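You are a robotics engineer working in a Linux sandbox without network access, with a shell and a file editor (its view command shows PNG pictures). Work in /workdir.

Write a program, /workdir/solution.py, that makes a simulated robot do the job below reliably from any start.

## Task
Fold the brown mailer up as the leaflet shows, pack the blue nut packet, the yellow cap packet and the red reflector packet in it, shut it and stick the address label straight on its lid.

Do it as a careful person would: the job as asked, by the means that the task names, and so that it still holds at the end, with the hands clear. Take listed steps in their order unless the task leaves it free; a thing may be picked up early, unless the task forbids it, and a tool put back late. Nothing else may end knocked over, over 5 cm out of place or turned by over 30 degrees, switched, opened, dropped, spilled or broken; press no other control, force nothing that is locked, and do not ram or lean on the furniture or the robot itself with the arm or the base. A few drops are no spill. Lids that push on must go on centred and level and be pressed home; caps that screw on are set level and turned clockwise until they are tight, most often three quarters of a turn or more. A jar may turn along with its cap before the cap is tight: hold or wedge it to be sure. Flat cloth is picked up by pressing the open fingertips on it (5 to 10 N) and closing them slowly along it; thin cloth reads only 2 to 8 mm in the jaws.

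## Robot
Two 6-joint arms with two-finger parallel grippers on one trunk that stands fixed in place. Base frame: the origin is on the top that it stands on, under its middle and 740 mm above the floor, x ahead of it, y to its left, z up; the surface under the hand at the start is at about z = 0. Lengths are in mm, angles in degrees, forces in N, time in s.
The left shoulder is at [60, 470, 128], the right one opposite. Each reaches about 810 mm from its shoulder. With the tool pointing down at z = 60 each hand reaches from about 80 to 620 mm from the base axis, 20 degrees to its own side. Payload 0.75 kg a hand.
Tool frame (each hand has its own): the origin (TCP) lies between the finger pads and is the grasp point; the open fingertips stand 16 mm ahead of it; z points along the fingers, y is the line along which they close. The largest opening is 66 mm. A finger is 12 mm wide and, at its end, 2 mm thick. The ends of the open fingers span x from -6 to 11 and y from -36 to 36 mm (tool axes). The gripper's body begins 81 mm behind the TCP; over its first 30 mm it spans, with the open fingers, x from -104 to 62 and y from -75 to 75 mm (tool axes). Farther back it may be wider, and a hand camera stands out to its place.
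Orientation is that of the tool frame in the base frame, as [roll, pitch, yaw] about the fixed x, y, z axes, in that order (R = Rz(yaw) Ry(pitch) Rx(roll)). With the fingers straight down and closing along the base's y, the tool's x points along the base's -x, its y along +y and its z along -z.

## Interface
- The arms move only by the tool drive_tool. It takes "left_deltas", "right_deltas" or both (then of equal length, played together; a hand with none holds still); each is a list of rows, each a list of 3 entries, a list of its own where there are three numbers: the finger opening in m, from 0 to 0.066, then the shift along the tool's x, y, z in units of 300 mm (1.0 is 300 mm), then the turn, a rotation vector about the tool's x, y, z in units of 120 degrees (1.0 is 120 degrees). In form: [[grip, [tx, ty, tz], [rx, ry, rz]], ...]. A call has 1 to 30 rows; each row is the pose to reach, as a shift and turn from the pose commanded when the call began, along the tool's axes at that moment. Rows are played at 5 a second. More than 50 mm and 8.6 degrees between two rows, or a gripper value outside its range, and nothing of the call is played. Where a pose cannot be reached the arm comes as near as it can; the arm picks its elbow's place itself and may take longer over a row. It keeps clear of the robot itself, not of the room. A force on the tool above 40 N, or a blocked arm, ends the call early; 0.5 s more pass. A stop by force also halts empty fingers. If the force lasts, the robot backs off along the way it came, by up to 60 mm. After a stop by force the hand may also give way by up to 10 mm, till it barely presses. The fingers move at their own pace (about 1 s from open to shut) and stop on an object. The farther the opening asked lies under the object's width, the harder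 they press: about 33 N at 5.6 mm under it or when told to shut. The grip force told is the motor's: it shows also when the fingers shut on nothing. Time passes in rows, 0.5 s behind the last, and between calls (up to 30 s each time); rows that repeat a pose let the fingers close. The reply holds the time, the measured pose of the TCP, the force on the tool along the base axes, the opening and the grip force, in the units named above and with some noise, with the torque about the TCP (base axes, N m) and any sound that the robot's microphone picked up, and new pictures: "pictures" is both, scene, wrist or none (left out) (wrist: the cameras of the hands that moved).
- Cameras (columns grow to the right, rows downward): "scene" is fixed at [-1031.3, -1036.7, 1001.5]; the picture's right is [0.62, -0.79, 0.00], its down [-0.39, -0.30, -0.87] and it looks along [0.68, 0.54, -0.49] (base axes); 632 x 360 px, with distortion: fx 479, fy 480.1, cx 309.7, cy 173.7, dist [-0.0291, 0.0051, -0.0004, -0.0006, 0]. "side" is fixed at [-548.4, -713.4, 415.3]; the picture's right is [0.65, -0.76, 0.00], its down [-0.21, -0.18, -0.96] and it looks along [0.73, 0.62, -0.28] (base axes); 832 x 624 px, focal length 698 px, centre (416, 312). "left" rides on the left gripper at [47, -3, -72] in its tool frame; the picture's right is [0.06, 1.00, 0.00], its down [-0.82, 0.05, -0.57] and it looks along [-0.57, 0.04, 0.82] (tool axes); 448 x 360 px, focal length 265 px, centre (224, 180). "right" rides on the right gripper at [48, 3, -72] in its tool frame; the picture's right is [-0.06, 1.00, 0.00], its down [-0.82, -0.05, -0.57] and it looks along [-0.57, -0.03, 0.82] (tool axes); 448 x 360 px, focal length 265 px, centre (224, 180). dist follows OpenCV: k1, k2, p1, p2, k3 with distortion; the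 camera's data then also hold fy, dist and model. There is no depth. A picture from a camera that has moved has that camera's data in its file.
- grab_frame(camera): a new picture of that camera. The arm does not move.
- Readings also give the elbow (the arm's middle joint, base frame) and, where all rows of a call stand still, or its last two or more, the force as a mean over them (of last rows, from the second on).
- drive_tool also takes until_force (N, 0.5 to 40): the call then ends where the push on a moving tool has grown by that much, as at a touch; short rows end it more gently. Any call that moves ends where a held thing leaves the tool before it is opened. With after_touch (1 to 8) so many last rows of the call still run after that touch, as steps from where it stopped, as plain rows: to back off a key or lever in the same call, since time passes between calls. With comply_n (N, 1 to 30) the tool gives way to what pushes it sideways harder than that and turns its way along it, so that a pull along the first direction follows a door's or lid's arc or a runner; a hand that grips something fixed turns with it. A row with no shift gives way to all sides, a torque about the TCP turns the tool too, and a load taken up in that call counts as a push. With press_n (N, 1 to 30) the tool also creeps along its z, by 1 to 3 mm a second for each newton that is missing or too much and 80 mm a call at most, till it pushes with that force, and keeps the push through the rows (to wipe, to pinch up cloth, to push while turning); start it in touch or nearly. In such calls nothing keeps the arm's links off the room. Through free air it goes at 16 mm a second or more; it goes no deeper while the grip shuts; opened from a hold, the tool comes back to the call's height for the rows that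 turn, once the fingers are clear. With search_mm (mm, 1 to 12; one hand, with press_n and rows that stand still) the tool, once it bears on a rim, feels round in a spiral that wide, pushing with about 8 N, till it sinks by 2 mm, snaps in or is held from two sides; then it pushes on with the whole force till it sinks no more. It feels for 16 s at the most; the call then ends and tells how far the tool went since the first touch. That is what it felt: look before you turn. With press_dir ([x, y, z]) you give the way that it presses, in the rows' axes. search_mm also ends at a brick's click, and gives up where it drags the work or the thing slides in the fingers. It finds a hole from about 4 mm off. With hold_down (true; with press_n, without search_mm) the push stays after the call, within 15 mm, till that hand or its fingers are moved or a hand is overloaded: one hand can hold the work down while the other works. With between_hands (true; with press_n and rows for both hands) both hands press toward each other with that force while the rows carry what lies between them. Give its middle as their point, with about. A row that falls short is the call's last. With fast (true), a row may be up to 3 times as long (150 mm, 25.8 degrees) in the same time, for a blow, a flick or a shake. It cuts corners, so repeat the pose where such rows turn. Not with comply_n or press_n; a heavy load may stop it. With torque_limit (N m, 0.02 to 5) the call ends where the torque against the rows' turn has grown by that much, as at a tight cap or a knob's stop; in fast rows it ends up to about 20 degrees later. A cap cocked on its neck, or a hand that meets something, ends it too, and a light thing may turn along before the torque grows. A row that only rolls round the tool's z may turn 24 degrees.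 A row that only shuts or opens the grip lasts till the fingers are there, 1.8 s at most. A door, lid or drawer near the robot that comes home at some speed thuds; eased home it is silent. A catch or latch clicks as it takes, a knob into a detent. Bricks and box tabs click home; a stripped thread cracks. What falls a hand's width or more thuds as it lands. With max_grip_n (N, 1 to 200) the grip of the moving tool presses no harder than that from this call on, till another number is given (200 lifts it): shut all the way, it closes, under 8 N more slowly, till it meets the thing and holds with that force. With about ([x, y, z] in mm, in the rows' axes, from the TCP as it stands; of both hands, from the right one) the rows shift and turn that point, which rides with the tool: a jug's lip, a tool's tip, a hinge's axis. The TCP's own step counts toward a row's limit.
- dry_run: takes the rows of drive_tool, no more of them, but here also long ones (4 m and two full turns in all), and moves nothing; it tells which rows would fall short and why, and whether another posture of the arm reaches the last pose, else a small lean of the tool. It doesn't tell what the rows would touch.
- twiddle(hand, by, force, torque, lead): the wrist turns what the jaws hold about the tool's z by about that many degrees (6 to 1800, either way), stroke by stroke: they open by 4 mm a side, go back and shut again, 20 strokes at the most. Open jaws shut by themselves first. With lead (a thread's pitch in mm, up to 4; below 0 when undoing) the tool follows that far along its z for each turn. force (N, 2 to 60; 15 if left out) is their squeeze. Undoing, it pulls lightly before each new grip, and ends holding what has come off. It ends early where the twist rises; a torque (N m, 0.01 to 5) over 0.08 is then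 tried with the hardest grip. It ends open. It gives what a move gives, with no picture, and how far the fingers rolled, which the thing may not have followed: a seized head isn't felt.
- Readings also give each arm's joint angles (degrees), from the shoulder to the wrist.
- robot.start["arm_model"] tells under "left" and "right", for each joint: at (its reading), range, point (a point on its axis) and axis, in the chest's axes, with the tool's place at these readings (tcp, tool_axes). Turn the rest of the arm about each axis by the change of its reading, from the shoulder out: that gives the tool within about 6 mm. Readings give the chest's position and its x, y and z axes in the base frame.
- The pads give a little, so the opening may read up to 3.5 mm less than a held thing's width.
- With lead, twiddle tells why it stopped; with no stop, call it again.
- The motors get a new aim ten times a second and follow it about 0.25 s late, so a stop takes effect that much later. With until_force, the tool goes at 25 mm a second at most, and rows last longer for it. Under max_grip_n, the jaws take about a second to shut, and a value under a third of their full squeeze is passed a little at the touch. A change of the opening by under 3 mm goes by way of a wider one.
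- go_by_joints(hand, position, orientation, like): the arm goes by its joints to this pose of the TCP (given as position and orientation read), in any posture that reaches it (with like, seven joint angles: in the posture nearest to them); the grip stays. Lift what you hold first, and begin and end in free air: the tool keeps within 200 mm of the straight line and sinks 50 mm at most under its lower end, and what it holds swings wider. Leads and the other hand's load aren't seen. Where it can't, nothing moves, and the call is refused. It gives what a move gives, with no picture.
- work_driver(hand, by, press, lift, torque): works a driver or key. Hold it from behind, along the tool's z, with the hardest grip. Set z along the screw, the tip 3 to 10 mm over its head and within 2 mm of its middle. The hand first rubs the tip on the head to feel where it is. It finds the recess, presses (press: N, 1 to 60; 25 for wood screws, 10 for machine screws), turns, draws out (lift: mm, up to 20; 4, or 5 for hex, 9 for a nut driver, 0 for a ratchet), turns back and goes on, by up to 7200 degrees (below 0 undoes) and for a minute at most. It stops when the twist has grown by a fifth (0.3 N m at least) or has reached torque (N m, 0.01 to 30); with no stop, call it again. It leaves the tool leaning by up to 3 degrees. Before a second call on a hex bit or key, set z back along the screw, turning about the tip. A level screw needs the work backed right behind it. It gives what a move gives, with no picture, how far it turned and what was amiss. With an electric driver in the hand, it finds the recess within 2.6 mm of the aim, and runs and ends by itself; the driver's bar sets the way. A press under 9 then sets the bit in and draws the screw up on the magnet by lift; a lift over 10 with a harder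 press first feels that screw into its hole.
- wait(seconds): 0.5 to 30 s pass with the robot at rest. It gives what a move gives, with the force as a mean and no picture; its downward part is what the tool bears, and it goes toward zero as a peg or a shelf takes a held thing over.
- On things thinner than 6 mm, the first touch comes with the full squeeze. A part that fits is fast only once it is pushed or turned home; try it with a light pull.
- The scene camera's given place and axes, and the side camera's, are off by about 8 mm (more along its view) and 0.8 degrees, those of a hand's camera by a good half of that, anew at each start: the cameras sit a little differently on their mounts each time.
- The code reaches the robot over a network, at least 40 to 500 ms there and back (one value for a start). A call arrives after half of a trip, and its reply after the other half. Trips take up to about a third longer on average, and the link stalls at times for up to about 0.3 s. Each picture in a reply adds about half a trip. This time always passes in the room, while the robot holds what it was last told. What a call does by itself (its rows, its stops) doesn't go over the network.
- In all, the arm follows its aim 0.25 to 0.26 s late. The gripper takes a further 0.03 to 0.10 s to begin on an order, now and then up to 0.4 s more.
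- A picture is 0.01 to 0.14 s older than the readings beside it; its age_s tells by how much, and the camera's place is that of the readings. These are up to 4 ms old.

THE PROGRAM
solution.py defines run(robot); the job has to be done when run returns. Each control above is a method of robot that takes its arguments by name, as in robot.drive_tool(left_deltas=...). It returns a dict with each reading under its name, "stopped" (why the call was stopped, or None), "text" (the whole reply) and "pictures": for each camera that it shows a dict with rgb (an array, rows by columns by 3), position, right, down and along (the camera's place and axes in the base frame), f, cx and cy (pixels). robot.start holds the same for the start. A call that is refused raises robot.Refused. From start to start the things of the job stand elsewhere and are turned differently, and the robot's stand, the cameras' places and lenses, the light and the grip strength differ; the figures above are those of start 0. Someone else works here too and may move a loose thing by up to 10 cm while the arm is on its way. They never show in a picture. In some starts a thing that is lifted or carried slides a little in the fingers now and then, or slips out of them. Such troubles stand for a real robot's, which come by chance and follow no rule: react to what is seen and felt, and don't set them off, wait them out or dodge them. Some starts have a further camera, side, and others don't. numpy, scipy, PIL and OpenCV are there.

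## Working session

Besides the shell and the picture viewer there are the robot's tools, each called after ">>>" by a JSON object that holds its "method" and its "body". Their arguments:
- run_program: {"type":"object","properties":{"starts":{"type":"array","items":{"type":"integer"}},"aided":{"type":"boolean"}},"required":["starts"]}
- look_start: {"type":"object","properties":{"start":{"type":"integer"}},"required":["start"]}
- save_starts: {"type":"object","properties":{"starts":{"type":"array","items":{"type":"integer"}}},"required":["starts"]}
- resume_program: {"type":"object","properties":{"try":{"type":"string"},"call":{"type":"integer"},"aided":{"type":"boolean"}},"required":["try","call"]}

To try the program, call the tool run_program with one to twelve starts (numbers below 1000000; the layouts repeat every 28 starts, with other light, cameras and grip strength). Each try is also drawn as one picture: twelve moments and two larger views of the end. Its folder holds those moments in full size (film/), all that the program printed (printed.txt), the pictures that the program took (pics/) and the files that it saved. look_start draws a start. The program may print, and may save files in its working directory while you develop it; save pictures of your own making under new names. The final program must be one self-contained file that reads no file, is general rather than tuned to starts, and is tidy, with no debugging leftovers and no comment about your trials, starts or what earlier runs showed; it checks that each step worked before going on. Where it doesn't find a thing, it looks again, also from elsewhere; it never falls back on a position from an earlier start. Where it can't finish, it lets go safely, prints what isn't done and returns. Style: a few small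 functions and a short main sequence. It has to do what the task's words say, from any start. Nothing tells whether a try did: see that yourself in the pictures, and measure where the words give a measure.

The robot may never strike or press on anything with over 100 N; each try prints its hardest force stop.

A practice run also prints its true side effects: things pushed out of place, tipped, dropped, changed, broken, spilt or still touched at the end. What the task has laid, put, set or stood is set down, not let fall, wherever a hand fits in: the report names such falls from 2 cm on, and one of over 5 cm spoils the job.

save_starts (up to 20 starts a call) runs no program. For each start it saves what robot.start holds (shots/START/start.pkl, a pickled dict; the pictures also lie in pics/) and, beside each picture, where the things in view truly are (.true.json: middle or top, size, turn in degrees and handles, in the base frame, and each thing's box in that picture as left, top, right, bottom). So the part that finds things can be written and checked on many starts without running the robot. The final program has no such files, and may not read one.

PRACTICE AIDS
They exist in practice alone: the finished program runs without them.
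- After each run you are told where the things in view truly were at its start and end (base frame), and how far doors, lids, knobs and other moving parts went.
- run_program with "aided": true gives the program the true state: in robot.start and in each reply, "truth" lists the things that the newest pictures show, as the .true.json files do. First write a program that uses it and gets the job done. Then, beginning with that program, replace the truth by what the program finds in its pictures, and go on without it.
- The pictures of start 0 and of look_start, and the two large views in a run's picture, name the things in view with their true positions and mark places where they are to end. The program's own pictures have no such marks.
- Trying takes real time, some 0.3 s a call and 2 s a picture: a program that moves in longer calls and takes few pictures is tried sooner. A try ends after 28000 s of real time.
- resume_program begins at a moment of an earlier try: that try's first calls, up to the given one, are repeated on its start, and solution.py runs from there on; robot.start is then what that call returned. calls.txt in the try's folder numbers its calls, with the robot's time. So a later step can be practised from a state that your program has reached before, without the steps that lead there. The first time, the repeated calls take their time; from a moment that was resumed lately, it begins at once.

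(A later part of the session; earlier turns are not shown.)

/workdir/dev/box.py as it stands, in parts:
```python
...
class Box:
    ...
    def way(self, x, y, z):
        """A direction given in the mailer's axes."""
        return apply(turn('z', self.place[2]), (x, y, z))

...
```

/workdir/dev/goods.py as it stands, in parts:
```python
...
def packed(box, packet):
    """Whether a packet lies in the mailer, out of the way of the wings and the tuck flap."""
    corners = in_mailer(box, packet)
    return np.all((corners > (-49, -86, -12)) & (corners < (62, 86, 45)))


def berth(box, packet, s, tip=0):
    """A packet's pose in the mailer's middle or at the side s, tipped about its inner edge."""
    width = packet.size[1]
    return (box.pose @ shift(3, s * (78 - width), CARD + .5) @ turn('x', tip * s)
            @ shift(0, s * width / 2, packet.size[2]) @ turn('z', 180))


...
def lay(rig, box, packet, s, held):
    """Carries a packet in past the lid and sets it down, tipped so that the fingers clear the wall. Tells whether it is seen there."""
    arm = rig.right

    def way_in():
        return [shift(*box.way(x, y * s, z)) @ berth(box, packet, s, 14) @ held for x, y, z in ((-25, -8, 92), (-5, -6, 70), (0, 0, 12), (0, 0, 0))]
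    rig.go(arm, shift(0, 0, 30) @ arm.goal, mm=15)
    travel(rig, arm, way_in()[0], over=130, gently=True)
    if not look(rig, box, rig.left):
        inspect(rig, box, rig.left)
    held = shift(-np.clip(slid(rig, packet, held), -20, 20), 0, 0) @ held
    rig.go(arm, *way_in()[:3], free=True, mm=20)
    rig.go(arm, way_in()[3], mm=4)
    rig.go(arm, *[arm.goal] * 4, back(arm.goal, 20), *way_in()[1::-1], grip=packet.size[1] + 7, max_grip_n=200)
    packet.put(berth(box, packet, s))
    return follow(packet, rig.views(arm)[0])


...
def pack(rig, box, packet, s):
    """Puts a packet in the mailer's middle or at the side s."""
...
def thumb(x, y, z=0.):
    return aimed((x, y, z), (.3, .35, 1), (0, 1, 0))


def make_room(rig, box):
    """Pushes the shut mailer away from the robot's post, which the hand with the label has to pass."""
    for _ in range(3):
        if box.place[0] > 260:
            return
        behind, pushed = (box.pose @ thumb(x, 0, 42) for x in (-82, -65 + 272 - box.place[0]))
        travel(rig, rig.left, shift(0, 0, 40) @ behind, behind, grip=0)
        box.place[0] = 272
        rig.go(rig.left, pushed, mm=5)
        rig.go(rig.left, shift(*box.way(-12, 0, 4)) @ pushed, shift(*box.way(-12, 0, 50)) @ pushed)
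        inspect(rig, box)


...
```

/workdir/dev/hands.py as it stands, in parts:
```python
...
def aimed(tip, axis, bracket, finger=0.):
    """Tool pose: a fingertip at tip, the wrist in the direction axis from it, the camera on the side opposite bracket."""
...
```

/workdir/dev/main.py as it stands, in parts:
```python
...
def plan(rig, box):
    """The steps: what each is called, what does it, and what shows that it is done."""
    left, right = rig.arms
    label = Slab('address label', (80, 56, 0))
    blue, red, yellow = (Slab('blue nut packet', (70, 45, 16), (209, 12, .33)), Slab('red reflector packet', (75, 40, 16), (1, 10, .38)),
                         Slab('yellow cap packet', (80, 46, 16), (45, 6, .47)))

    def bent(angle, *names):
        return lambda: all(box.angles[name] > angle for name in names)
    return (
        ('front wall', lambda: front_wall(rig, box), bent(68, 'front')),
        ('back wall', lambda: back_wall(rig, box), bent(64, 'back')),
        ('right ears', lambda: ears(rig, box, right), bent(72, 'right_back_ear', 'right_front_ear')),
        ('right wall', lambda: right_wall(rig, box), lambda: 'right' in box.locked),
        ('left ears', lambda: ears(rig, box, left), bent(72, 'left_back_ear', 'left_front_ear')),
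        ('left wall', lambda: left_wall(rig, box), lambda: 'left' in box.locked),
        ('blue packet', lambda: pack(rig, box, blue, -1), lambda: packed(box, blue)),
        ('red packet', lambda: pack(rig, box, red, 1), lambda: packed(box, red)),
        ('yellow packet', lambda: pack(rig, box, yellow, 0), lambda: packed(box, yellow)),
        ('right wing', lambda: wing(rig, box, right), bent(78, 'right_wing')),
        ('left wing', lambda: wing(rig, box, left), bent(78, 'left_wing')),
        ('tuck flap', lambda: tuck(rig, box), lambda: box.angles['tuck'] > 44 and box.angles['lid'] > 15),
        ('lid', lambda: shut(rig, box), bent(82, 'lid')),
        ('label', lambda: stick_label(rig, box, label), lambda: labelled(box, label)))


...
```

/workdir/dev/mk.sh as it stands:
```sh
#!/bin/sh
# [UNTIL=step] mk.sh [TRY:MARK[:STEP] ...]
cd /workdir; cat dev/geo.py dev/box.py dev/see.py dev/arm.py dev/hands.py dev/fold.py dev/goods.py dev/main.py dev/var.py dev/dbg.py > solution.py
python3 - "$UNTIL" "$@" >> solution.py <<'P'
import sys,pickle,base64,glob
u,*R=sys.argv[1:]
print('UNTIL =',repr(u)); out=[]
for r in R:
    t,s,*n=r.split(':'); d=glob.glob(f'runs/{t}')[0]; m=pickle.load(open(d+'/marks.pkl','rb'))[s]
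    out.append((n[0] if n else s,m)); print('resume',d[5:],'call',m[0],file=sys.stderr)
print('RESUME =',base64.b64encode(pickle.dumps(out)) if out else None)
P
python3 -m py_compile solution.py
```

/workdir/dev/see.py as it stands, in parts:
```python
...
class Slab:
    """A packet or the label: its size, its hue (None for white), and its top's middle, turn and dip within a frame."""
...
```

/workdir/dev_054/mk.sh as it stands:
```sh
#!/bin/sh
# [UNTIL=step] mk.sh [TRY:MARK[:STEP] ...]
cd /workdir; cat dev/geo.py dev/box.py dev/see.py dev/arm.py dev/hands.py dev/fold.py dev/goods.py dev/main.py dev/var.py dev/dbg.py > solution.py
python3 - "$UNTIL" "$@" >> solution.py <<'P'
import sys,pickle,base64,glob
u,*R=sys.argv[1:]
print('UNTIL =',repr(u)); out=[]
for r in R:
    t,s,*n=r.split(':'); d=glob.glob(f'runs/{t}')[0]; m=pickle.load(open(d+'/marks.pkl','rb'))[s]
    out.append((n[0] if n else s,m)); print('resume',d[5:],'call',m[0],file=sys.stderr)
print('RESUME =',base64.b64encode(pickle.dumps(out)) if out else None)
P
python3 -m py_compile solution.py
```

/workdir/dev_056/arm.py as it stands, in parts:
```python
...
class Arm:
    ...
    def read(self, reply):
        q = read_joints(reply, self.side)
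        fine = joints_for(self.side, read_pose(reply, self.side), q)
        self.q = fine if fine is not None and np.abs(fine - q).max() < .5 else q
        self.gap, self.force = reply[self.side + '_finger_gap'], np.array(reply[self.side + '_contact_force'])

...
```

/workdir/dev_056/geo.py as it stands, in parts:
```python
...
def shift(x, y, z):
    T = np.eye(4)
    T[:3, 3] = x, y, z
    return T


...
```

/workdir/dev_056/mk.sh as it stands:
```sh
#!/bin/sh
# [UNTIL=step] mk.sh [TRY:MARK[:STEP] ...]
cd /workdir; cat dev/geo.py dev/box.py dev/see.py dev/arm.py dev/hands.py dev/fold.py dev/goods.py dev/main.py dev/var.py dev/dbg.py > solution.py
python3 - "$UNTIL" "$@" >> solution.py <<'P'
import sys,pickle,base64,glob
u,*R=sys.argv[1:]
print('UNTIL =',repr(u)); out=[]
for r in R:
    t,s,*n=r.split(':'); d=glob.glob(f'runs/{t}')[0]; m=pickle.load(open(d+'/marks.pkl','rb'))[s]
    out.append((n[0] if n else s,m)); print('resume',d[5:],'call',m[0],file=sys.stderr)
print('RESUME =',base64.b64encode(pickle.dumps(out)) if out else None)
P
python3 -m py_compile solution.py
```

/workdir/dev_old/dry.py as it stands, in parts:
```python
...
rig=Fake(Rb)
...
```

```bash
cd /workdir; cat dev/chk.py | head -90
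```

```text
import numpy as np, cv2
from scipy.spatial import ConvexHull
from itertools import product
for f in ('geo','box','see','arm'): exec(open(f'/workdir/dev/{f}.py').read())
class Hull:
    def __init__(s, pts):
        pts=np.array(pts,float); h=ConvexHull(pts); s.v=pts[h.vertices]; s.eq=np.unique(h.equations.round(4),axis=0)
        s.faces=[]
        P=[]
        for e in s.eq:
            f=s.v[np.abs(s.v@e[:3]+e[3])<.1]
            if len(f)<3: continue
            c=f.mean(0); a=unit(f[0]-c); b=np.cross(e[:3],a); f=f[np.argsort(np.arctan2((f-c)@b,(f-c)@a))]; s.faces.append(f)
            for p,q in zip(f,np.roll(f,1,0)):
                P+=list(np.linspace(p,q,int(np.linalg.norm(p-q)/5)+2))
        s.p=np.unique(np.round(P,1),axis=0); s.c=s.v.mean(0); s.r=np.linalg.norm(s.v-s.c,axis=1).max()
def cube(x,y,z): return Hull(list(product(x,y,z)))
def cyl(r,z0,z1): return Hull([(r*np.cos(a),r*np.sin(a),z) for a in np.arange(12)*np.pi/6 for z in (z0,z1)])
FING=Hull([(x,y,16.3) for x in(-1.5,8.3) for y in(0,2)]+[(x,y,-39) for x in(-23,30) for y in(4.3,30)]+[(x,y,-81) for x in(-23,30) for y in(7,26)])
HANDP={'rail':cube((-30,30),(-73,73),(-100,-81)),'motor':cube((-28,28),(-38,38),(-215,-100)),'bracket':cube((-108,-28),(-25,25),(-133,-90)),'cam':cube((38,62),(-24,24),(-95,-65))}
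FORE=cyl(27,0,300); UPPER=cyl(32,0,306)
WORLD={'foot':(cyl(50,0,45),shift(-10,0,0)),'block':(cyl(38,45,115),shift(-10,0,0)),'bar':(cyl(22,0,500),shift(-10,0,110)@turn('y',-17.5)),
 'lbase':(cyl(75,0,165),shift(60,470,0)),'lbase2':(cube((-150,160),(-95,95),(6,14)),shift(60,470,0)),'lbox':(cube((-200,-70),(-55,55),(6,65)),shift(60,470,0)),'rbase':(cyl(75,0,165),shift(60,-470,0)),
 'leaflet':(Hull([(x,y,z) for y in(-100,400) for x,z in((400,0),(593,265),(593,0))]),np.eye(4)),
 'board':(cube((-40,360),(-320,-73),(0,12)),np.eye(4)),'feeder':(cube((185,345),(-300,-105),(0,87)),np.eye(4))}
PH={n:Hull([(x,y,z) for x,y in p[3] for z in(0,3)]) for n,p in PANELS.items()}
def hand_parts(T,g,side=None,near=None):
    d={k:(h,T) for k,h in HANDP.items()}
    d['f+']=(FING,T@shift(0,g/2,0)); d['f-']=(FING,T@np.diag([1,-1,1,1.])@shift(0,g/2,0))
    q=joints_for(side,T,near) if side else None
    if q is not None:
        F=links(side,q); d['fore']=(FORE,F[3]); d['upper']=(UPPER,F[1]@turn('y',11.2))
    return d,q
def box_parts(B,ang): return {n:(PH[n],B@F) for n,F in panel_frames(ang).items()}
def dist(a,b):
    (h,T),(k,U)=a,b
    d=np.linalg.norm(apply(T,h.c)-apply(U,k.c))-h.r-k.r
    if d>40: return d
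    M=inv(U)@T
    return min((apply(M,h.p)@k.eq[:,:3].T+k.eq[:,3]).max(1).min(),(apply(inv(M),k.p)@h.eq[:,:3].T+h.eq[:,3]).max(1).min())
def near_pairs(A,Bp,lim,tag=''):
    return {f'{tag}{a}/{b}':round(d) for a in A for b in Bp if (d:=dist(A[a],Bp[b]))<lim}
def check(hands,B=None,ang={},lim=12,fl=3,near={}):
    """hands: {side:(T,gap)}"""
    out={}; P={}; Q={}
    for s,(T,g) in hands.items():
        P[s],Q[s]=hand_parts(T,g,s,near.get(s)); t=s[0].upper()+':'
        if Q[s] is None: out[t+'UNREACH']=0
        out.update(near_pairs({k:v for k,v in P[s].items() if k!='upper'},WORLD,lim+2,t))
        for k,(h,U) in P[s].items():
            z=apply(U,h.v)[:,2].min()
            if z<(lim if k[:2] not in('f+','f-') else 0): out[t+k+'/table']=round(z)
        if B is not None:
            bp=box_parts(B,ang)
            out.update(near_pairs({k:v for k,v in P[s].items() if k not in('f+','f-')},bp,lim,t))
            out.update(near_pairs({k:P[s][k] for k in('f+','f-')},bp,fl,t))
    if len(P)==2: out.update(near_pairs(P['left'],P['right'],lim+10,'LR:'))
    if B is not None: out.update({k:v for k,v in near_pairs(box_parts(B,ang),{k:v for k,v in WORLD.items() if k!='lbase2'},5,'box:').items()})
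    return out,Q
def draw(hands,B=None,ang={},az=225,el=35,centre=None,scale=1.1,size=(480,400),world=True):
    parts=[]
    for s,(T,g) in hands.items(): parts+=[(v,(90,90,200) if s=='left' else (90,170,90)) for k,v in hand_parts(T,g,s)[0].items() if k!='upper']
    if B is not None: parts+=[(v,(215,170,110)) for v in box_parts(B,ang).values()]
    if world: parts+=[(v,(170,170,170)) for k,v in WORLD.items() if k in('foot','block','lbase','leaflet','board','feeder')]
    V=(turn('z',az+90)@turn('x',90-el))[:3,:3]; c=np.array(centre if centre is not None else B[:3,3]+(20,0,70))
    img=np.full((size[1],size[0],3),245,np.uint8); zb=np.full(img.shape[:2],-1e9); yy,xx=np.mgrid[:size[1],:size[0]]
    for (h,T),col in parts:
        for f in h.faces:
            p=(apply(T,f)-c)@V*scale*(1,-1,1)+(size[0]/2,size[1]/2,0); n=np.cross(p[1]-p[0],p[2]-p[0])
            if abs(n[2])<1e-3: continue
            m=np.zeros(zb.shape,np.uint8); pi=np.round(p[:,:2]).astype(np.int32); cv2.fillConvexPoly(m,pi,1); cv2.polylines(m,[pi],True,2)
            z=np.clip(p[0,2]-(n[0]*(xx-p[0,0])+n[1]*(yy-p[0,1]))/n[2],p[:,2].min(),p[:,2].max()); k=(m>0)&(z>zb); zb[k]=z[k]
            img[k]=np.array(col)*(.55+.45*abs(unit(n)[2])); img[k&(m==2)]=np.array(col)*.4
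    return img
def sheet(ims,cols=4):
    ims=ims+[ims[0]*0]*(-len(ims)%cols)
    cv2.imwrite('/workdir/pics/m.png',np.vstack([np.hstack(ims[i:i+cols]) for i in range(0,len(ims),cols)])[...,::-1])
def place_world(T):
    f=T['label feeder']; F=planar(*f['centre'][:2],f['yaw']+90); l=T.get('mailer leaflet',dict(centre=(490,150),yaw=-90))
    WORLD['feeder']=(cube((-59,59),(-60,60),(0,87)),F); WORLD['board']=(cube((-290,70),(-85,85),(0,12)),F)
    WORLD['leaflet']=(Hull([(x,y,z) for y in(-210,210) for x,z in((-96,0),(57,265),(96,0))]),planar(*l['centre'][:2],l['yaw']+90))
```

```bash
cd /workdir && python3 - <<'P'
import re
p='dev/goods.py'; s=open(p).read()
s=s.replace("""(box.pose @ thumb(x, 0, 42) for x in (-82, -65 + 272 - box.place[0]))""","""(box.pose @ aimed((x, 0, 40), (-.3, .35, 1), (0, 1, 0)) for x in (-82, -62 + 272 - box.place[0]))""")
open(p,'w').write(s)
p='dev/main.py'; s=open(p).read()
s=s.replace("""    blue, red, yellow = (Slab('blue nut packet', (70, 45, 16), (209, 12, .33)), Slab('red reflector packet', (75, 40, 16), (1, 10, .38)),
                         Slab('yellow cap packet', (80, 46, 16), (45, 6, .47)))
""","""    blue = Slab('blue nut packet', (70, 45, 16), (209, 12, .33))
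    yellow = Slab('yellow cap packet', (80, 46, 16), (45, 6, .47))
    red = Slab('red reflector packet', (75, 40, 16), (1, 10, .38))
""")
s=s.replace("""        ('red packet', lambda: pack(rig, box, red, 1), lambda: packed(box, red)),
        ('yellow packet', lambda: pack(rig, box, yellow, 0), lambda: packed(box, yellow)),
""","""        ('yellow packet', lambda: pack(rig, box, yellow, 1), lambda: packed(box, yellow)),
        ('red packet', lambda: pack(rig, box, red, 0), lambda: packed(box, red)),
""")
open(p,'w').write(s)
P
cat dev/var.py; sh dev/mk.sh; python3 dev/dry.py 0,5,17 make_room pack | grep -v "[lr]own=-[0-9@]*$" | cut -c1-220
cat > dev/var.py <<'P'

# ======== dev faults
EXTRA = None
_tp, _pg, _sl = take_packet, packet_grasp, slid
FAULT = {(0, 'b'): 22, (0, 'y'): -22, (1, 'y'): -15}
def take_packet(rig, box, packet):
    global packet_grasp, slid
    key = int(abs(rig.robot.start['right_position'][0] * 10)) % 5
    off = FAULT.pop((key, packet.name[0]), 0)
    if off: print('FAULT', key, packet.name, off)
    packet_grasp = lambda p: shift(off, 0, 0) @ _pg(p)
    slid = (lambda *a: 0) if off and key == 1 else _sl
    held = _tp(rig, box, packet)
    return None if held is None else shift(-off, 0, 0) @ held
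P
python3 - <<'P'
import pickle
print([int(abs(pickle.load(open(f'/workdir/shots/{n}/start.pkl','rb'))['right_position'][0]*10))%5 for n in range(28)])
P
sh dev/mk.sh
```

```text
EXTRA = None
lay:1495<pack:1519 R:cam/lid=0@0 R:cam/tuck=0@0 R:f-/left_top=2@5 R:f-/left_inner=1@17
lay:1496<pack:1519 R:cam/lid=0@0 R:f-/base=4@0 R:f-/left_top=-2@5 R:f-/left_inner=-3@17 R:f-/left_outer=3@17 R:f+/base=4@0 R:f-/left_back_ear=5@5
lay:1497<pack:1519 R:cam/lid=0@0 R:f+/right_inner=4@0 R:f-/base=2@0 R:cam/tuck=0@0 R:f-/left_back_ear=1@0 R:f-/left_outer=-1@17 R:f-/left_top=-6@5 R:f-/left_inner=-7@17 R:f+/base=4@0 R:f-/left_front_ear=5@5
travel:839<make_room:1578<stick_label:1611 lq46=-9@0
make_room:1580<stick_label:1611 left UNREACH=0@0 L:UNREACH=0@0 lq46=-9@0
make_room:1581<stick_label:1611 left UNREACH=0@0 L:UNREACH=0@0 left JUMP=-348@0 lq46=-9@0
travel:839<watch:880<inspect:888 lq46=-6@0
calls 370 sim s 831 pics 93
[4, 2, 2, 0, 3, 4, 0, 2, 1, 4, 4, 4, 4, 0, 4, 0, 2, 4, 4, 1, 4, 1, 4, 0, 2, 2, 0, 2]
```

```bash
cd /workdir && python3 - <<'P'
p='dev/goods.py'; s=open(p).read()
s=s.replace("""aimed((x, 0, 40), (-.3, .35, 1), (0, 1, 0)) for x in (-82, -62 + 272 - box.place[0]))""","""aimed((x, 0, 40), (-.35, .3, 1), (1, 0, 0)) for x in (-84, -64 + 272 - box.place[0]))""")
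s=s.replace("s * (78 - width)","s * (76 - width)")
s=s.replace("""    arm = rig.right

    def way_in():
        return [shift(*box.way(x, y * s, z)) @ berth(box, packet, s, 14) @ held""","""    arm, tip = rig.right, 15 + 35 * s * held[1, 2]

    def way_in():
        return [shift(*box.way(x, y * s, z)) @ berth(box, packet, s, tip) @ held""")
open(p,'w').write(s)
P
cp dev/var.py /tmp/var_fault.py; echo "EXTRA = None" > dev/var.py; sh dev/mk.sh; python3 dev/dry.py 0,5,17,9,22 make_room pack | grep -v "[lr]own=-[0-9@]*$" | cut -c1-220; cp /tmp/var_fault.py dev/var.py; sh dev/mk.sh
```

```text
lay:1495<pack:1519 R:cam/lid=0@0 R:cam/tuck=0@0
lay:1496<pack:1519 R:cam/lid=0@0 R:f-/base=4@0 R:f-/left_inner=4@0 R:f+/base=4@0
lay:1497<pack:1519 R:cam/lid=0@0 R:f+/right_top=4@0 R:f+/right_inner=3@0 R:f-/base=2@5 R:cam/tuck=0@0 R:f-/left_top=2@0 R:f-/left_inner=1@0 R:f+/base=4@0
calls 370 sim s 825 pics 93
```

>>> {"method": "run_program", "body": {"starts": [124,125,126,127,128,129,130,131,132,133,134,135], "aided": true}}

```text
start 124: the program ran to its end; ended at 1089 s after 497 calls; force stops 0; side effects: none; picture: runs/057_start124/film.png
truly, at the start (base frame, mm): brown mailer middle [78.0, 215.0, 2.0], turned -111.0 degrees; blue nut packet middle [22.0, -144.0, 20.0], turned -2.0 degrees; brown mailer inside top [82.0, 214.0, 3.0], turned -111.0 degrees; yellow cap packet middle [28.0, -224.0, 20.0], turned 2.0 degrees; red reflector packet middle [122.0, -183.0, 20.0], turned -88.0 degrees; address label middle [220.0, -182.0, 87.0], turned -90.0 degrees; label feeder middle [263.0, -182.0, 49.0], turned -90.0 degrees; mailer leaflet middle [501.0, 186.0, 133.0], turned -75.0 degrees; brown mailer tuck flap middle [312.0, 124.0,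 2.0], turned to -0.0 degrees (shut 90.0, open 0.0); brown mailer lid middle [237.0, 153.0, 2.0], turned to -0.0 degrees (shut 90.0, open 0.0); brown mailer right lid wing middle [198.0, 52.0, 2.0], turned to 0.0 degrees (shut 90.0, open 0.0); brown mailer left lid wing middle [277.0, 254.0, 2.0], turned to 0.0 degrees (shut 90.0, open 0.0); brown mailer back wall middle [158.0, 184.0, 2.0], turned to -0.0 degrees (shut 90.0, open 0.0); spares board middle [152.0, -183.0, 6.0], turned -90.0 degrees; brown mailer right back ear middle [113.0, 73.0, 2.0], turned to 0.0 degrees (shut 90.0, open 0.0); brown mailer left back ear middle [200.0, 296.0, 2.0], turned to 0.0 degrees (shut 90.0, open 0.0)
truly, at the end (base frame, mm): brown mailer middle [267.0, 60.0, 2.0], turned -101.0 degrees; blue nut packet middle [265.0, 0.0, 11.0], turned 171.0 degrees; brown mailer inside top [271.0, 59.0, 3.0], turned -101.0 degrees; yellow cap packet middle [271.0, 112.0, 11.0], turned 172.0 degrees; red reflector packet middle [272.0, 57.0, 11.0], turned -10.0 degrees; address label middle [266.0, 38.0, 60.0], turned -101.0 degrees; brown mailer left wall top middle [284.0, 153.0, 61.0], turned to 81.9 degrees (shut 90.0, open 0.0); brown mailer right wall top middle [250.0, -34.0, 61.0], turned to 81.4 degrees (shut 90.0, open 0.0); label feeder middle [263.0, -182.0, 49.0], turned -90.0 degrees; brown mailer left front ear middle [251.0, 159.0, 32.0], turned to 89.5 degrees (shut 90.0, open 0.0); brown mailer left lid wing middle [285.0, 145.0, 37.0], turned to 89.1 degrees (shut 90.0, open 0.0); brown mailer left outer wall middle [285.0, 156.0, 31.0], turned to 89.6 degrees (shut 90.0, open 0.0); brown mailer left inner wall middle [284.0, 149.0, 33.0], turned to 97.4 degrees (shut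 90.0, open 0.0); brown mailer left back ear middle [316.0, 147.0, 30.0], turned to 89.5 degrees (shut 90.0, open 0.0); brown mailer right lid wing middle [253.0, -27.0, 37.0], turned to 89.0 degrees (shut 90.0, open 0.0); brown mailer right outer wall middle [249.0, -37.0, 31.0], turned to 89.6 degrees (shut 90.0, open 0.0)
truly, parts that move: brown mailer tuck flap turns from 90 (shut) to 0 (open) degrees: -0 at the start, -0 to 114.2 on the way, 86.6 at the end; brown mailer lid turns from 90 (shut) to 0 (open) degrees: -0 at the start, -0.1 to 92.6 on the way, 92.6 at the end; brown mailer right lid wing turns from 90 (shut) to 0 (open) degrees: 0 at the start, -0.1 to 163.8 on the way, 89 at the end; brown mailer left lid wing turns from 90 (shut) to 0 (open) degrees: 0 at the start, -0.7 to 171 on the way, 89.1 at the end; brown mailer back wall turns from 90 (shut) to 0 (open) degrees: -0 at the start, -0 to 91.1 on the way, 89.8 at the end; brown mailer right back ear turns from 90 (shut) to 0 (open) degrees: 0 at the start, -4.6 to 160.8 on the way, 89.5 at the end; brown mailer left back ear turns from 90 (shut) to 0 (open) degrees: 0 at the start, -1.2 to 172 on the way, 89.5 at the end; brown mailer left wall top turns from 90 (shut) to 0 (open) degrees: 0 at the start, 0 to 94.1 on the way, 81.9 at the end
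FAULT 0 blue nut packet 22
FAULT 0 yellow cap packet -22
FAILED yellow packet
done 14 ['label'] cpu 40

start 125: the program ran to its end; ended at 1115 s after 456 calls; force stops 0; side effects: none; picture: runs/057_start125/film.png
truly, at the start (base frame, mm): brown mailer middle [118.0, 184.0, 2.0], turned -68.0 degrees; blue nut packet middle [8.0, -140.0, 20.0], turned 0.0 degrees; brown mailer inside top [122.0, 186.0, 3.0], turned -68.0 degrees; yellow cap packet middle [16.0, -219.0, 20.0], turned 4.0 degrees; red reflector packet middle [110.0, -176.0, 20.0], turned -86.0 degrees; address label middle [208.0, -173.0, 87.0], turned -88.0 degrees; brown mailer right lid wing middle [318.0, 147.0, 2.0], turned to 0.0 degrees (shut 90.0, open 0.0); brown mailer right back ear middle [241.0, 104.0, 2.0], turned to 0.0 degrees (shut 90.0, open 0.0); label feeder middle [251.0, -171.0, 49.0], turned -88.0 degrees; mailer leaflet middle [523.0, 228.0, 133.0], turned -80.0 degrees; brown mailer right inner wall middle [189.0, 5.0, 2.0], turned to 0.0 degrees (shut 90.0, open 0.0); brown mailer right wall top middle [178.0, 35.0, 2.0], turned to 0.0 degrees (shut 90.0, open 0.0); brown mailer right outer wall middle [165.0, 65.0, 2.0], turned to -0.0 degrees (shut 90.0, open 0.0); brown mailer lid middle [277.0, 247.0, 2.0], turned to -0.0 degrees (shut 90.0, open 0.0); brown mailer back wall middle [198.0, 216.0, 2.0], turned to -0.0 degrees (shut 90.0, open 0.0); brown mailer tuck flap middle [352.0, 277.0, 2.0], turned to -0.0 degrees (shut 90.0, open 0.0)
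truly, at the end (base frame, mm): brown mailer middle [242.0, 57.0, 2.0], turned -99.0 degrees; blue nut packet middle [243.0, -2.0, 11.0], turned 172.0 degrees; brown mailer inside top [246.0, 57.0, 3.0], turned -99.0 degrees; yellow cap packet middle [245.0, 110.0, 11.0], turned 172.0 degrees; red reflector packet middle [248.0, 55.0, 11.0], turned -9.0 degrees; address label middle [239.0, 40.0, 60.0], turned -99.0 degrees; brown mailer left wall top middle [256.0, 151.0, 61.0], turned to 81.8 degrees (shut 90.0, open 0.0); brown mailer right wall top middle [227.0, -37.0, 61.0], turned to 85.4 degrees (shut 90.0, open 0.0); label feeder middle [251.0, -171.0, 49.0], turned -88.0 degrees; brown mailer left lid wing middle [256.0, 143.0, 37.0], turned to 89.0 degrees (shut 90.0, open 0.0); brown mailer left front ear middle [223.0, 156.0, 32.0], turned to 89.5 degrees (shut 90.0, open 0.0); brown mailer left outer wall middle [257.0, 155.0, 31.0], turned to 89.6 degrees (shut 90.0, open 0.0); brown mailer right lid wing middle [229.0, -29.0, 37.0], turned to 89.0 degrees (shut 90.0, open 0.0); brown mailer left inner wall middle [256.0, 148.0, 33.0], turned to 97.4 degrees (shut 90.0, open 0.0); brown mailer right outer wall middle [227.0, -40.0, 31.0], turned to 89.5 degrees (shut 90.0, open 0.0); brown mailer right inner wall middle [228.0, -33.0, 32.0], turned to 93.8 degrees (shut 90.0, open 0.0)
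truly, parts that move: brown mailer right lid wing turns from 90 (shut) to 0 (open) degrees: 0 at the start, 0 to 167.7 on the way, 89 at the end; brown mailer right back ear turns from 90 (shut) to 0 (open) degrees: 0 at the start, -4.7 to 162.1 on the way, 89.5 at the end; brown mailer right inner wall turns from 90 (shut) to 0 (open) degrees: 0 at the start, 0 to 110.1 on the way, 93.8 at the end; brown mailer right wall top turns from 90 (shut) to 0 (open) degrees: 0 at the start, -1 to 98.5 on the way, 85.4 at the end; brown mailer right outer wall turns from 90 (shut) to 0 (open) degrees: -0 at the start, -7.3 to 90.4 on the way, 89.5 at the end; brown mailer lid turns from 90 (shut) to 0 (open) degrees: -0 at the start, -0.1 to 91.3 on the way, 91.2 at the end; brown mailer back wall turns from 90 (shut) to 0 (open) degrees: -0 at the start, -0 to 91.1 on the way, 91.1 at the end; brown mailer tuck flap turns from 90 (shut) to 0 (open) degrees: -0 at the start, -0 to 131.5 on the way, 88.2 at the end
FAULT 0 blue nut packet 22
FAULT 0 yellow cap packet -22
done 14 ['label'] cpu 32

start 126: the program ran to its end; ended at 1070 s after 463 calls; force stops 0; side effects: none; picture: runs/057_start126/film.png
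truly, at the start (base frame, mm): brown mailer middle [64.0, 181.0, 2.0], turned -107.0 degrees; blue nut packet middle [20.0, -151.0, 20.0], turned -8.0 degrees; brown mailer inside top [68.0, 180.0, 3.0], turned -107.0 degrees; yellow cap packet middle [17.0, -231.0, 20.0], turned -4.0 degrees; red reflector packet middle [116.0, -201.0, 20.0], turned -94.0 degrees; address label middle [213.0, -211.0, 87.0], turned -96.0 degrees; label feeder middle [256.0, -215.0, 49.0], turned -96.0 degrees; yellow cloth middle [376.0, 582.0, 18.0], its own corners [[260.0, 544.0, 1.0], [351.0, 577.0, 1.0], [494.0, 677.0, 1.0], [386.0, 536.0, 55.0]], 21% lying open; spares board middle [145.0, -204.0, 6.0], turned -96.0 degrees; brown mailer left lid wing middle [260.0, 235.0, 2.0], turned to 0.0 degrees (shut 90.0, open 0.0); brown mailer left back ear middle [180.0, 271.0, 2.0], turned to 0.0 degrees (shut 90.0, open 0.0); brown mailer left inner wall middle [121.0, 366.0, 2.0], turned to 0.0 degrees (shut 90.0, open 0.0); brown mailer left wall top middle [112.0, 335.0, 2.0], turned to 0.0 degrees (shut 90.0, open 0.0); mailer leaflet middle [492.0, 103.0, 133.0], turned -95.0 degrees; brown mailer left outer wall middle [102.0, 304.0, 2.0], turned to -0.0 degrees (shut 90.0, open 0.0)
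truly, at the end (base frame, mm): brown mailer middle [276.0, 48.0, 2.0], turned -95.0 degrees; blue nut packet middle [279.0, -8.0, 11.0], turned 177.0 degrees; brown mailer inside top [280.0, 48.0, 3.0], turned -95.0 degrees; yellow cap packet middle [286.0, 101.0, 11.0], turned 177.0 degrees; red reflector packet middle [283.0, 49.0, 11.0], turned -4.0 degrees; address label middle [277.0, 31.0, 60.0], turned -95.0 degrees; brown mailer left wall top middle [284.0, 143.0, 61.0], turned to 86.7 degrees (shut 90.0, open 0.0); brown mailer right wall top middle [269.0, -46.0, 61.0], turned to 78.9 degrees (shut 90.0, open 0.0); label feeder middle [256.0, -215.0, 49.0], turned -96.0 degrees; brown mailer left front ear middle [250.0, 146.0, 32.0], turned to 89.5 degrees (shut 90.0, open 0.0); brown mailer left lid wing middle [286.0, 135.0, 37.0], turned to 89.0 degrees (shut 90.0, open 0.0); brown mailer left outer wall middle [284.0, 147.0, 31.0], turned to 89.5 degrees (shut 90.0, open 0.0); brown mailer left inner wall middle [284.0, 140.0, 32.0], turned to 92.6 degrees (shut 90.0, open 0.0); brown mailer left back ear middle [316.0, 141.0, 30.0], turned to 89.5 degrees (shut 90.0, open 0.0); brown mailer right front ear middle [235.0, -44.0, 32.0], turned to 89.5 degrees (shut 90.0, open 0.0); brown mailer right lid wing middle [271.0, -39.0, 37.0], turned to 89.0 degrees (shut 90.0, open 0.0)
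truly, parts that move: brown mailer left lid wing turns from 90 (shut) to 0 (open) degrees: 0 at the start, 0 to 168.4 on the way, 89 at the end; brown mailer left back ear turns from 90 (shut) to 0 (open) degrees: 0 at the start, -1.2 to 171.3 on the way, 89.5 at the end; brown mailer left inner wall turns from 90 (shut) to 0 (open) degrees: 0 at the start, -0.1 to 116.8 on the way, 92.6 at the end; brown mailer left wall top turns from 90 (shut) to 0 (open) degrees: 0 at the start, 0 to 94.4 on the way, 86.7 at the end; brown mailer left outer wall turns from 90 (shut) to 0 (open) degrees: -0 at the start, -0 to 90.4 on the way, 89.5 at the end; brown mailer left front ear turns from 90 (shut) to 0 (open) degrees: -0 at the start, -29.3 to 161.3 on the way, 89.5 at the end; brown mailer back wall turns from 90 (shut) to 0 (open) degrees: -0 at the start, -0 to 90.3 on the way, 89.5 at the end; brown mailer lid turns from 90 (shut) to 0 (open) degrees: -0 at the start, -0.1 to 92.9 on the way, 92.9 at the end
done 14 ['label'] cpu 36

start 127: the program ran to its end; ended at 1099 s after 509 calls; force stops 1, the hardest at 40 N; side effects: none; picture: runs/057_start127/film.png
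truly, at the start (base frame, mm): brown mailer middle [64.0, 214.0, 2.0], turned -79.0 degrees; blue nut packet middle [6.0, -176.0, 20.0], turned 2.0 degrees; brown mailer inside top [67.0, 215.0, 3.0], turned -79.0 degrees; yellow cap packet middle [16.0, -255.0, 20.0], turned 6.0 degrees; red reflector packet middle [109.0, -209.0, 20.0], turned -84.0 degrees; address label middle [207.0, -203.0, 87.0], turned -86.0 degrees; yellow cloth middle [376.0, 582.0, 18.0], its own corners [[260.0, 544.0, 1.0], [351.0, 577.0, 1.0], [494.0, 677.0, 1.0], [386.0, 536.0, 55.0]], 21% lying open; brown mailer left lid wing middle [212.0, 353.0, 2.0], turned to 0.0 degrees (shut 90.0, open 0.0); label feeder middle [249.0, -200.0, 49.0], turned -86.0 degrees; brown mailer tuck flap middle [311.0, 261.0, 2.0], turned to -0.0 degrees (shut 90.0, open 0.0); brown mailer lid middle [231.0, 246.0, 2.0], turned to -0.0 degrees (shut 90.0, open 0.0); brown mailer left back ear middle [125.0, 348.0, 2.0], turned to 0.0 degrees (shut 90.0, open 0.0); spares board middle [139.0, -207.0, 6.0], turned -86.0 degrees; mailer leaflet middle [523.0, 127.0, 133.0], turned -93.0 degrees; brown mailer back wall middle [148.0, 230.0, 2.0], turned to -0.0 degrees (shut 90.0, open 0.0); brown mailer right lid wing middle [252.0, 139.0, 2.0], turned to 0.0 degrees (shut 90.0, open 0.0)
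truly, at the end (base frame, mm): brown mailer middle [283.0, 50.0, 2.0], turned -98.0 degrees; blue nut packet middle [293.0, -16.0, 11.0], turned 173.0 degrees; brown mailer inside top [287.0, 49.0, 3.0], turned -98.0 degrees; yellow cap packet middle [282.0, 98.0, 11.0], turned 175.0 degrees; red reflector packet middle [288.0, 44.0, 11.0], turned -8.0 degrees; address label middle [281.0, 31.0, 60.0], turned -98.0 degrees; brown mailer right wall top middle [269.0, -44.0, 61.0], turned to 81.7 degrees (shut 90.0, open 0.0); label feeder middle [250.0, -200.0, 49.0], turned -86.0 degrees; brown mailer left wall top middle [297.0, 144.0, 61.0], turned to 82.0 degrees (shut 90.0, open 0.0); brown mailer right front ear middle [236.0, -39.0, 32.0], turned to 89.5 degrees (shut 90.0, open 0.0); brown mailer right lid wing middle [273.0, -37.0, 37.0], turned to 89.0 degrees (shut 90.0, open 0.0); brown mailer right outer wall middle [269.0, -48.0, 31.0], turned to 89.6 degrees (shut 90.0, open 0.0); brown mailer left front ear middle [263.0, 149.0, 32.0], turned to 89.5 degrees (shut 90.0, open 0.0); brown mailer right inner wall middle [270.0, -41.0, 33.0], turned to 97.5 degrees (shut 90.0, open 0.0); brown mailer left lid wing middle [298.0, 136.0, 37.0], turned to 89.0 degrees (shut 90.0, open 0.0); brown mailer left outer wall middle [298.0, 147.0, 31.0], turned to 89.6 degrees (shut 90.0, open 0.0)
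truly, parts that move: brown mailer left lid wing turns from 90 (shut) to 0 (open) degrees: 0 at the start, -0.5 to 169.1 on the way, 89 at the end; brown mailer tuck flap turns from 90 (shut) to 0 (open) degrees: -0 at the start, -0 to 118.9 on the way, 86.6 at the end; brown mailer lid turns from 90 (shut) to 0 (open) degrees: -0 at the start, -0.1 to 92.7 on the way, 92.7 at the end; brown mailer left back ear turns from 90 (shut) to 0 (open) degrees: 0 at the start, -1 to 172 on the way, 89.5 at the end; brown mailer back wall turns from 90 (shut) to 0 (open) degrees: -0 at the start, -0 to 90.9 on the way, 89.7 at the end; brown mailer right lid wing turns from 90 (shut) to 0 (open) degrees: 0 at the start, 0 to 166.8 on the way, 89 at the end; brown mailer left outer wall turns from 90 (shut) to 0 (open) degrees: -0 at the start, -0 to 90.4 on the way, 89.6 at the end; brown mailer left inner wall turns from 90 (shut) to 0 (open) degrees: 0 at the start, 0 to 115 on the way, 97.2 at the end
STOP 43 drag:1037<front_wall stopped in row 7 (left hand): the force on the tool passed its limit at 40 N (the readings are from after the 
front wall: stopped in row 7 (left hand): the force on the tool passed its limit at 40 N (the readings are from after the stop); the commanded pose is now the measured one
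FAULT 0 blue nut packet 22
FAULT 0 yellow cap packet -22
FAILED yellow packet
done 14 ['label'] cpu 39

start 128: the program ran to its end; ended at 1126 s after 446 calls; force stops 0; side effects: none; picture: runs/057_start128/film.png
truly, at the start (base frame, mm): brown mailer middle [86.0, 177.0, 2.0], turned -108.0 degrees; blue nut packet middle [28.0, -156.0, 20.0], turned -10.0 degrees; brown mailer inside top [90.0, 176.0, 3.0], turned -108.0 degrees; yellow cap packet middle [23.0, -236.0, 20.0], turned -6.0 degrees; red reflector packet middle [122.0, -210.0, 20.0], turned -96.0 degrees; address label middle [219.0, -223.0, 87.0], turned -98.0 degrees; label feeder middle [262.0, -228.0, 49.0], turned -98.0 degrees; yellow cloth middle [376.0, 582.0, 18.0], its own corners [[260.0, 544.0, 1.0], [351.0, 577.0, 1.0], [494.0, 676.0, 1.0], [387.0, 536.0, 55.0]], 21% lying open; mailer leaflet middle [505.0, 216.0, 133.0], turned -99.0 degrees; spares board middle [152.0, -214.0, 6.0], turned -98.0 degrees; brown mailer left lid wing middle [282.0, 228.0, 2.0], turned to 0.0 degrees (shut 90.0, open 0.0); brown mailer left inner wall middle [145.0, 361.0, 2.0], turned to 0.0 degrees (shut 90.0, open 0.0); brown mailer left back ear middle [203.0, 265.0, 2.0], turned to 0.0 degrees (shut 90.0, open 0.0); brown mailer left wall top middle [135.0, 330.0, 2.0], turned to 0.0 degrees (shut 90.0, open 0.0); brown mailer left outer wall middle [125.0, 299.0, 2.0], turned to -0.0 degrees (shut 90.0, open 0.0)
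truly, at the end (base frame, mm): brown mailer middle [275.0, 53.0, 2.0], turned -93.0 degrees; blue nut packet middle [276.0, -2.0, 11.0], turned 177.0 degrees; brown mailer inside top [279.0, 53.0, 3.0], turned -93.0 degrees; yellow cap packet middle [268.0, 107.0, 11.0], turned 176.0 degrees; red reflector packet middle [279.0, 54.0, 11.0], turned -3.0 degrees; address label middle [275.0, 33.0, 60.0], turned -93.0 degrees; brown mailer right wall top middle [270.0, -42.0, 61.0], turned to 81.7 degrees (shut 90.0, open 0.0); brown mailer left wall top middle [281.0, 148.0, 61.0], turned to 81.7 degrees (shut 90.0, open 0.0); label feeder middle [262.0, -228.0, 49.0], turned -98.0 degrees; brown mailer right front ear middle [237.0, -40.0, 31.0], turned to 89.5 degrees (shut 90.0, open 0.0); brown mailer right lid wing middle [273.0, -34.0, 37.0], turned to 89.0 degrees (shut 90.0, open 0.0); brown mailer right outer wall middle [270.0, -45.0, 31.0], turned to 89.6 degrees (shut 90.0, open 0.0); brown mailer left front ear middle [247.0, 150.0, 31.0], turned to 89.5 degrees (shut 90.0, open 0.0); brown mailer right inner wall middle [270.0, -38.0, 33.0], turned to 97.6 degrees (shut 90.0, open 0.0); brown mailer left lid wing middle [282.0, 140.0, 37.0], turned to 89.0 degrees (shut 90.0, open 0.0); brown mailer left outer wall middle [281.0, 151.0, 31.0], turned to 89.6 degrees (shut 90.0, open 0.0)
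truly, parts that move: brown mailer left lid wing turns from 90 (shut) to 0 (open) degrees: 0 at the start, 0 to 164.6 on the way, 89 at the end; brown mailer left inner wall turns from 90 (shut) to 0 (open) degrees: 0 at the start, 0 to 115.2 on the way, 97.6 at the end; brown mailer left back ear turns from 90 (shut) to 0 (open) degrees: 0 at the start, -1.2 to 172 on the way, 89.5 at the end; brown mailer left wall top turns from 90 (shut) to 0 (open) degrees: 0 at the start, 0 to 98.5 on the way, 81.7 at the end; brown mailer left outer wall turns from 90 (shut) to 0 (open) degrees: -0 at the start, -0 to 90.4 on the way, 89.6 at the end; brown mailer left front ear turns from 90 (shut) to 0 (open) degrees: -0 at the start, -31.5 to 164.5 on the way, 89.5 at the end; brown mailer back wall turns from 90 (shut) to 0 (open) degrees: -0 at the start, -0.1 to 90.6 on the way, 89.7 at the end; brown mailer lid turns from 90 (shut) to 0 (open) degrees: -0 at the start, -0.3 to 92.7 on the way, 92.7 at the end
FAULT 1 yellow cap packet -15
done 14 ['label'] cpu 32

start 129: the program ran to its end; ended at 1022 s after 467 calls; force stops 0; side effects: none; picture: runs/057_start129/film.png
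truly, at the start (base frame, mm): brown mailer middle [66.0, 217.0, 2.0], turned -97.0 degrees; blue nut packet middle [33.0, -160.0, 20.0], turned -4.0 degrees; brown mailer inside top [70.0, 216.0, 3.0], turned -97.0 degrees; yellow cap packet middle [35.0, -240.0, 20.0], turned 0.0 degrees; red reflector packet middle [131.0, -204.0, 20.0], turned -90.0 degrees; address label middle [229.0, -207.0, 87.0], turned -92.0 degrees; brown mailer right lid wing middle [223.0, 88.0, 2.0], turned to 0.0 degrees (shut 90.0, open 0.0); label feeder middle [272.0, -209.0, 49.0], turned -92.0 degrees; brown mailer tuck flap middle [316.0, 186.0, 2.0], turned to -0.0 degrees (shut 90.0, open 0.0); brown mailer lid middle [235.0, 196.0, 2.0], turned to -0.0 degrees (shut 90.0, open 0.0); mailer leaflet middle [504.0, 257.0, 133.0], turned -95.0 degrees; brown mailer right back ear middle [136.0, 88.0, 2.0], turned to 0.0 degrees (shut 90.0, open 0.0); brown mailer back wall middle [152.0, 206.0, 2.0], turned to -0.0 degrees (shut 90.0, open 0.0); spares board middle [161.0, -205.0, 6.0], turned -92.0 degrees; brown mailer left lid wing middle [250.0, 304.0, 2.0], turned to 0.0 degrees (shut 90.0, open 0.0); brown mailer right outer wall middle [51.0, 90.0, 2.0], turned to -0.0 degrees (shut 90.0, open 0.0)
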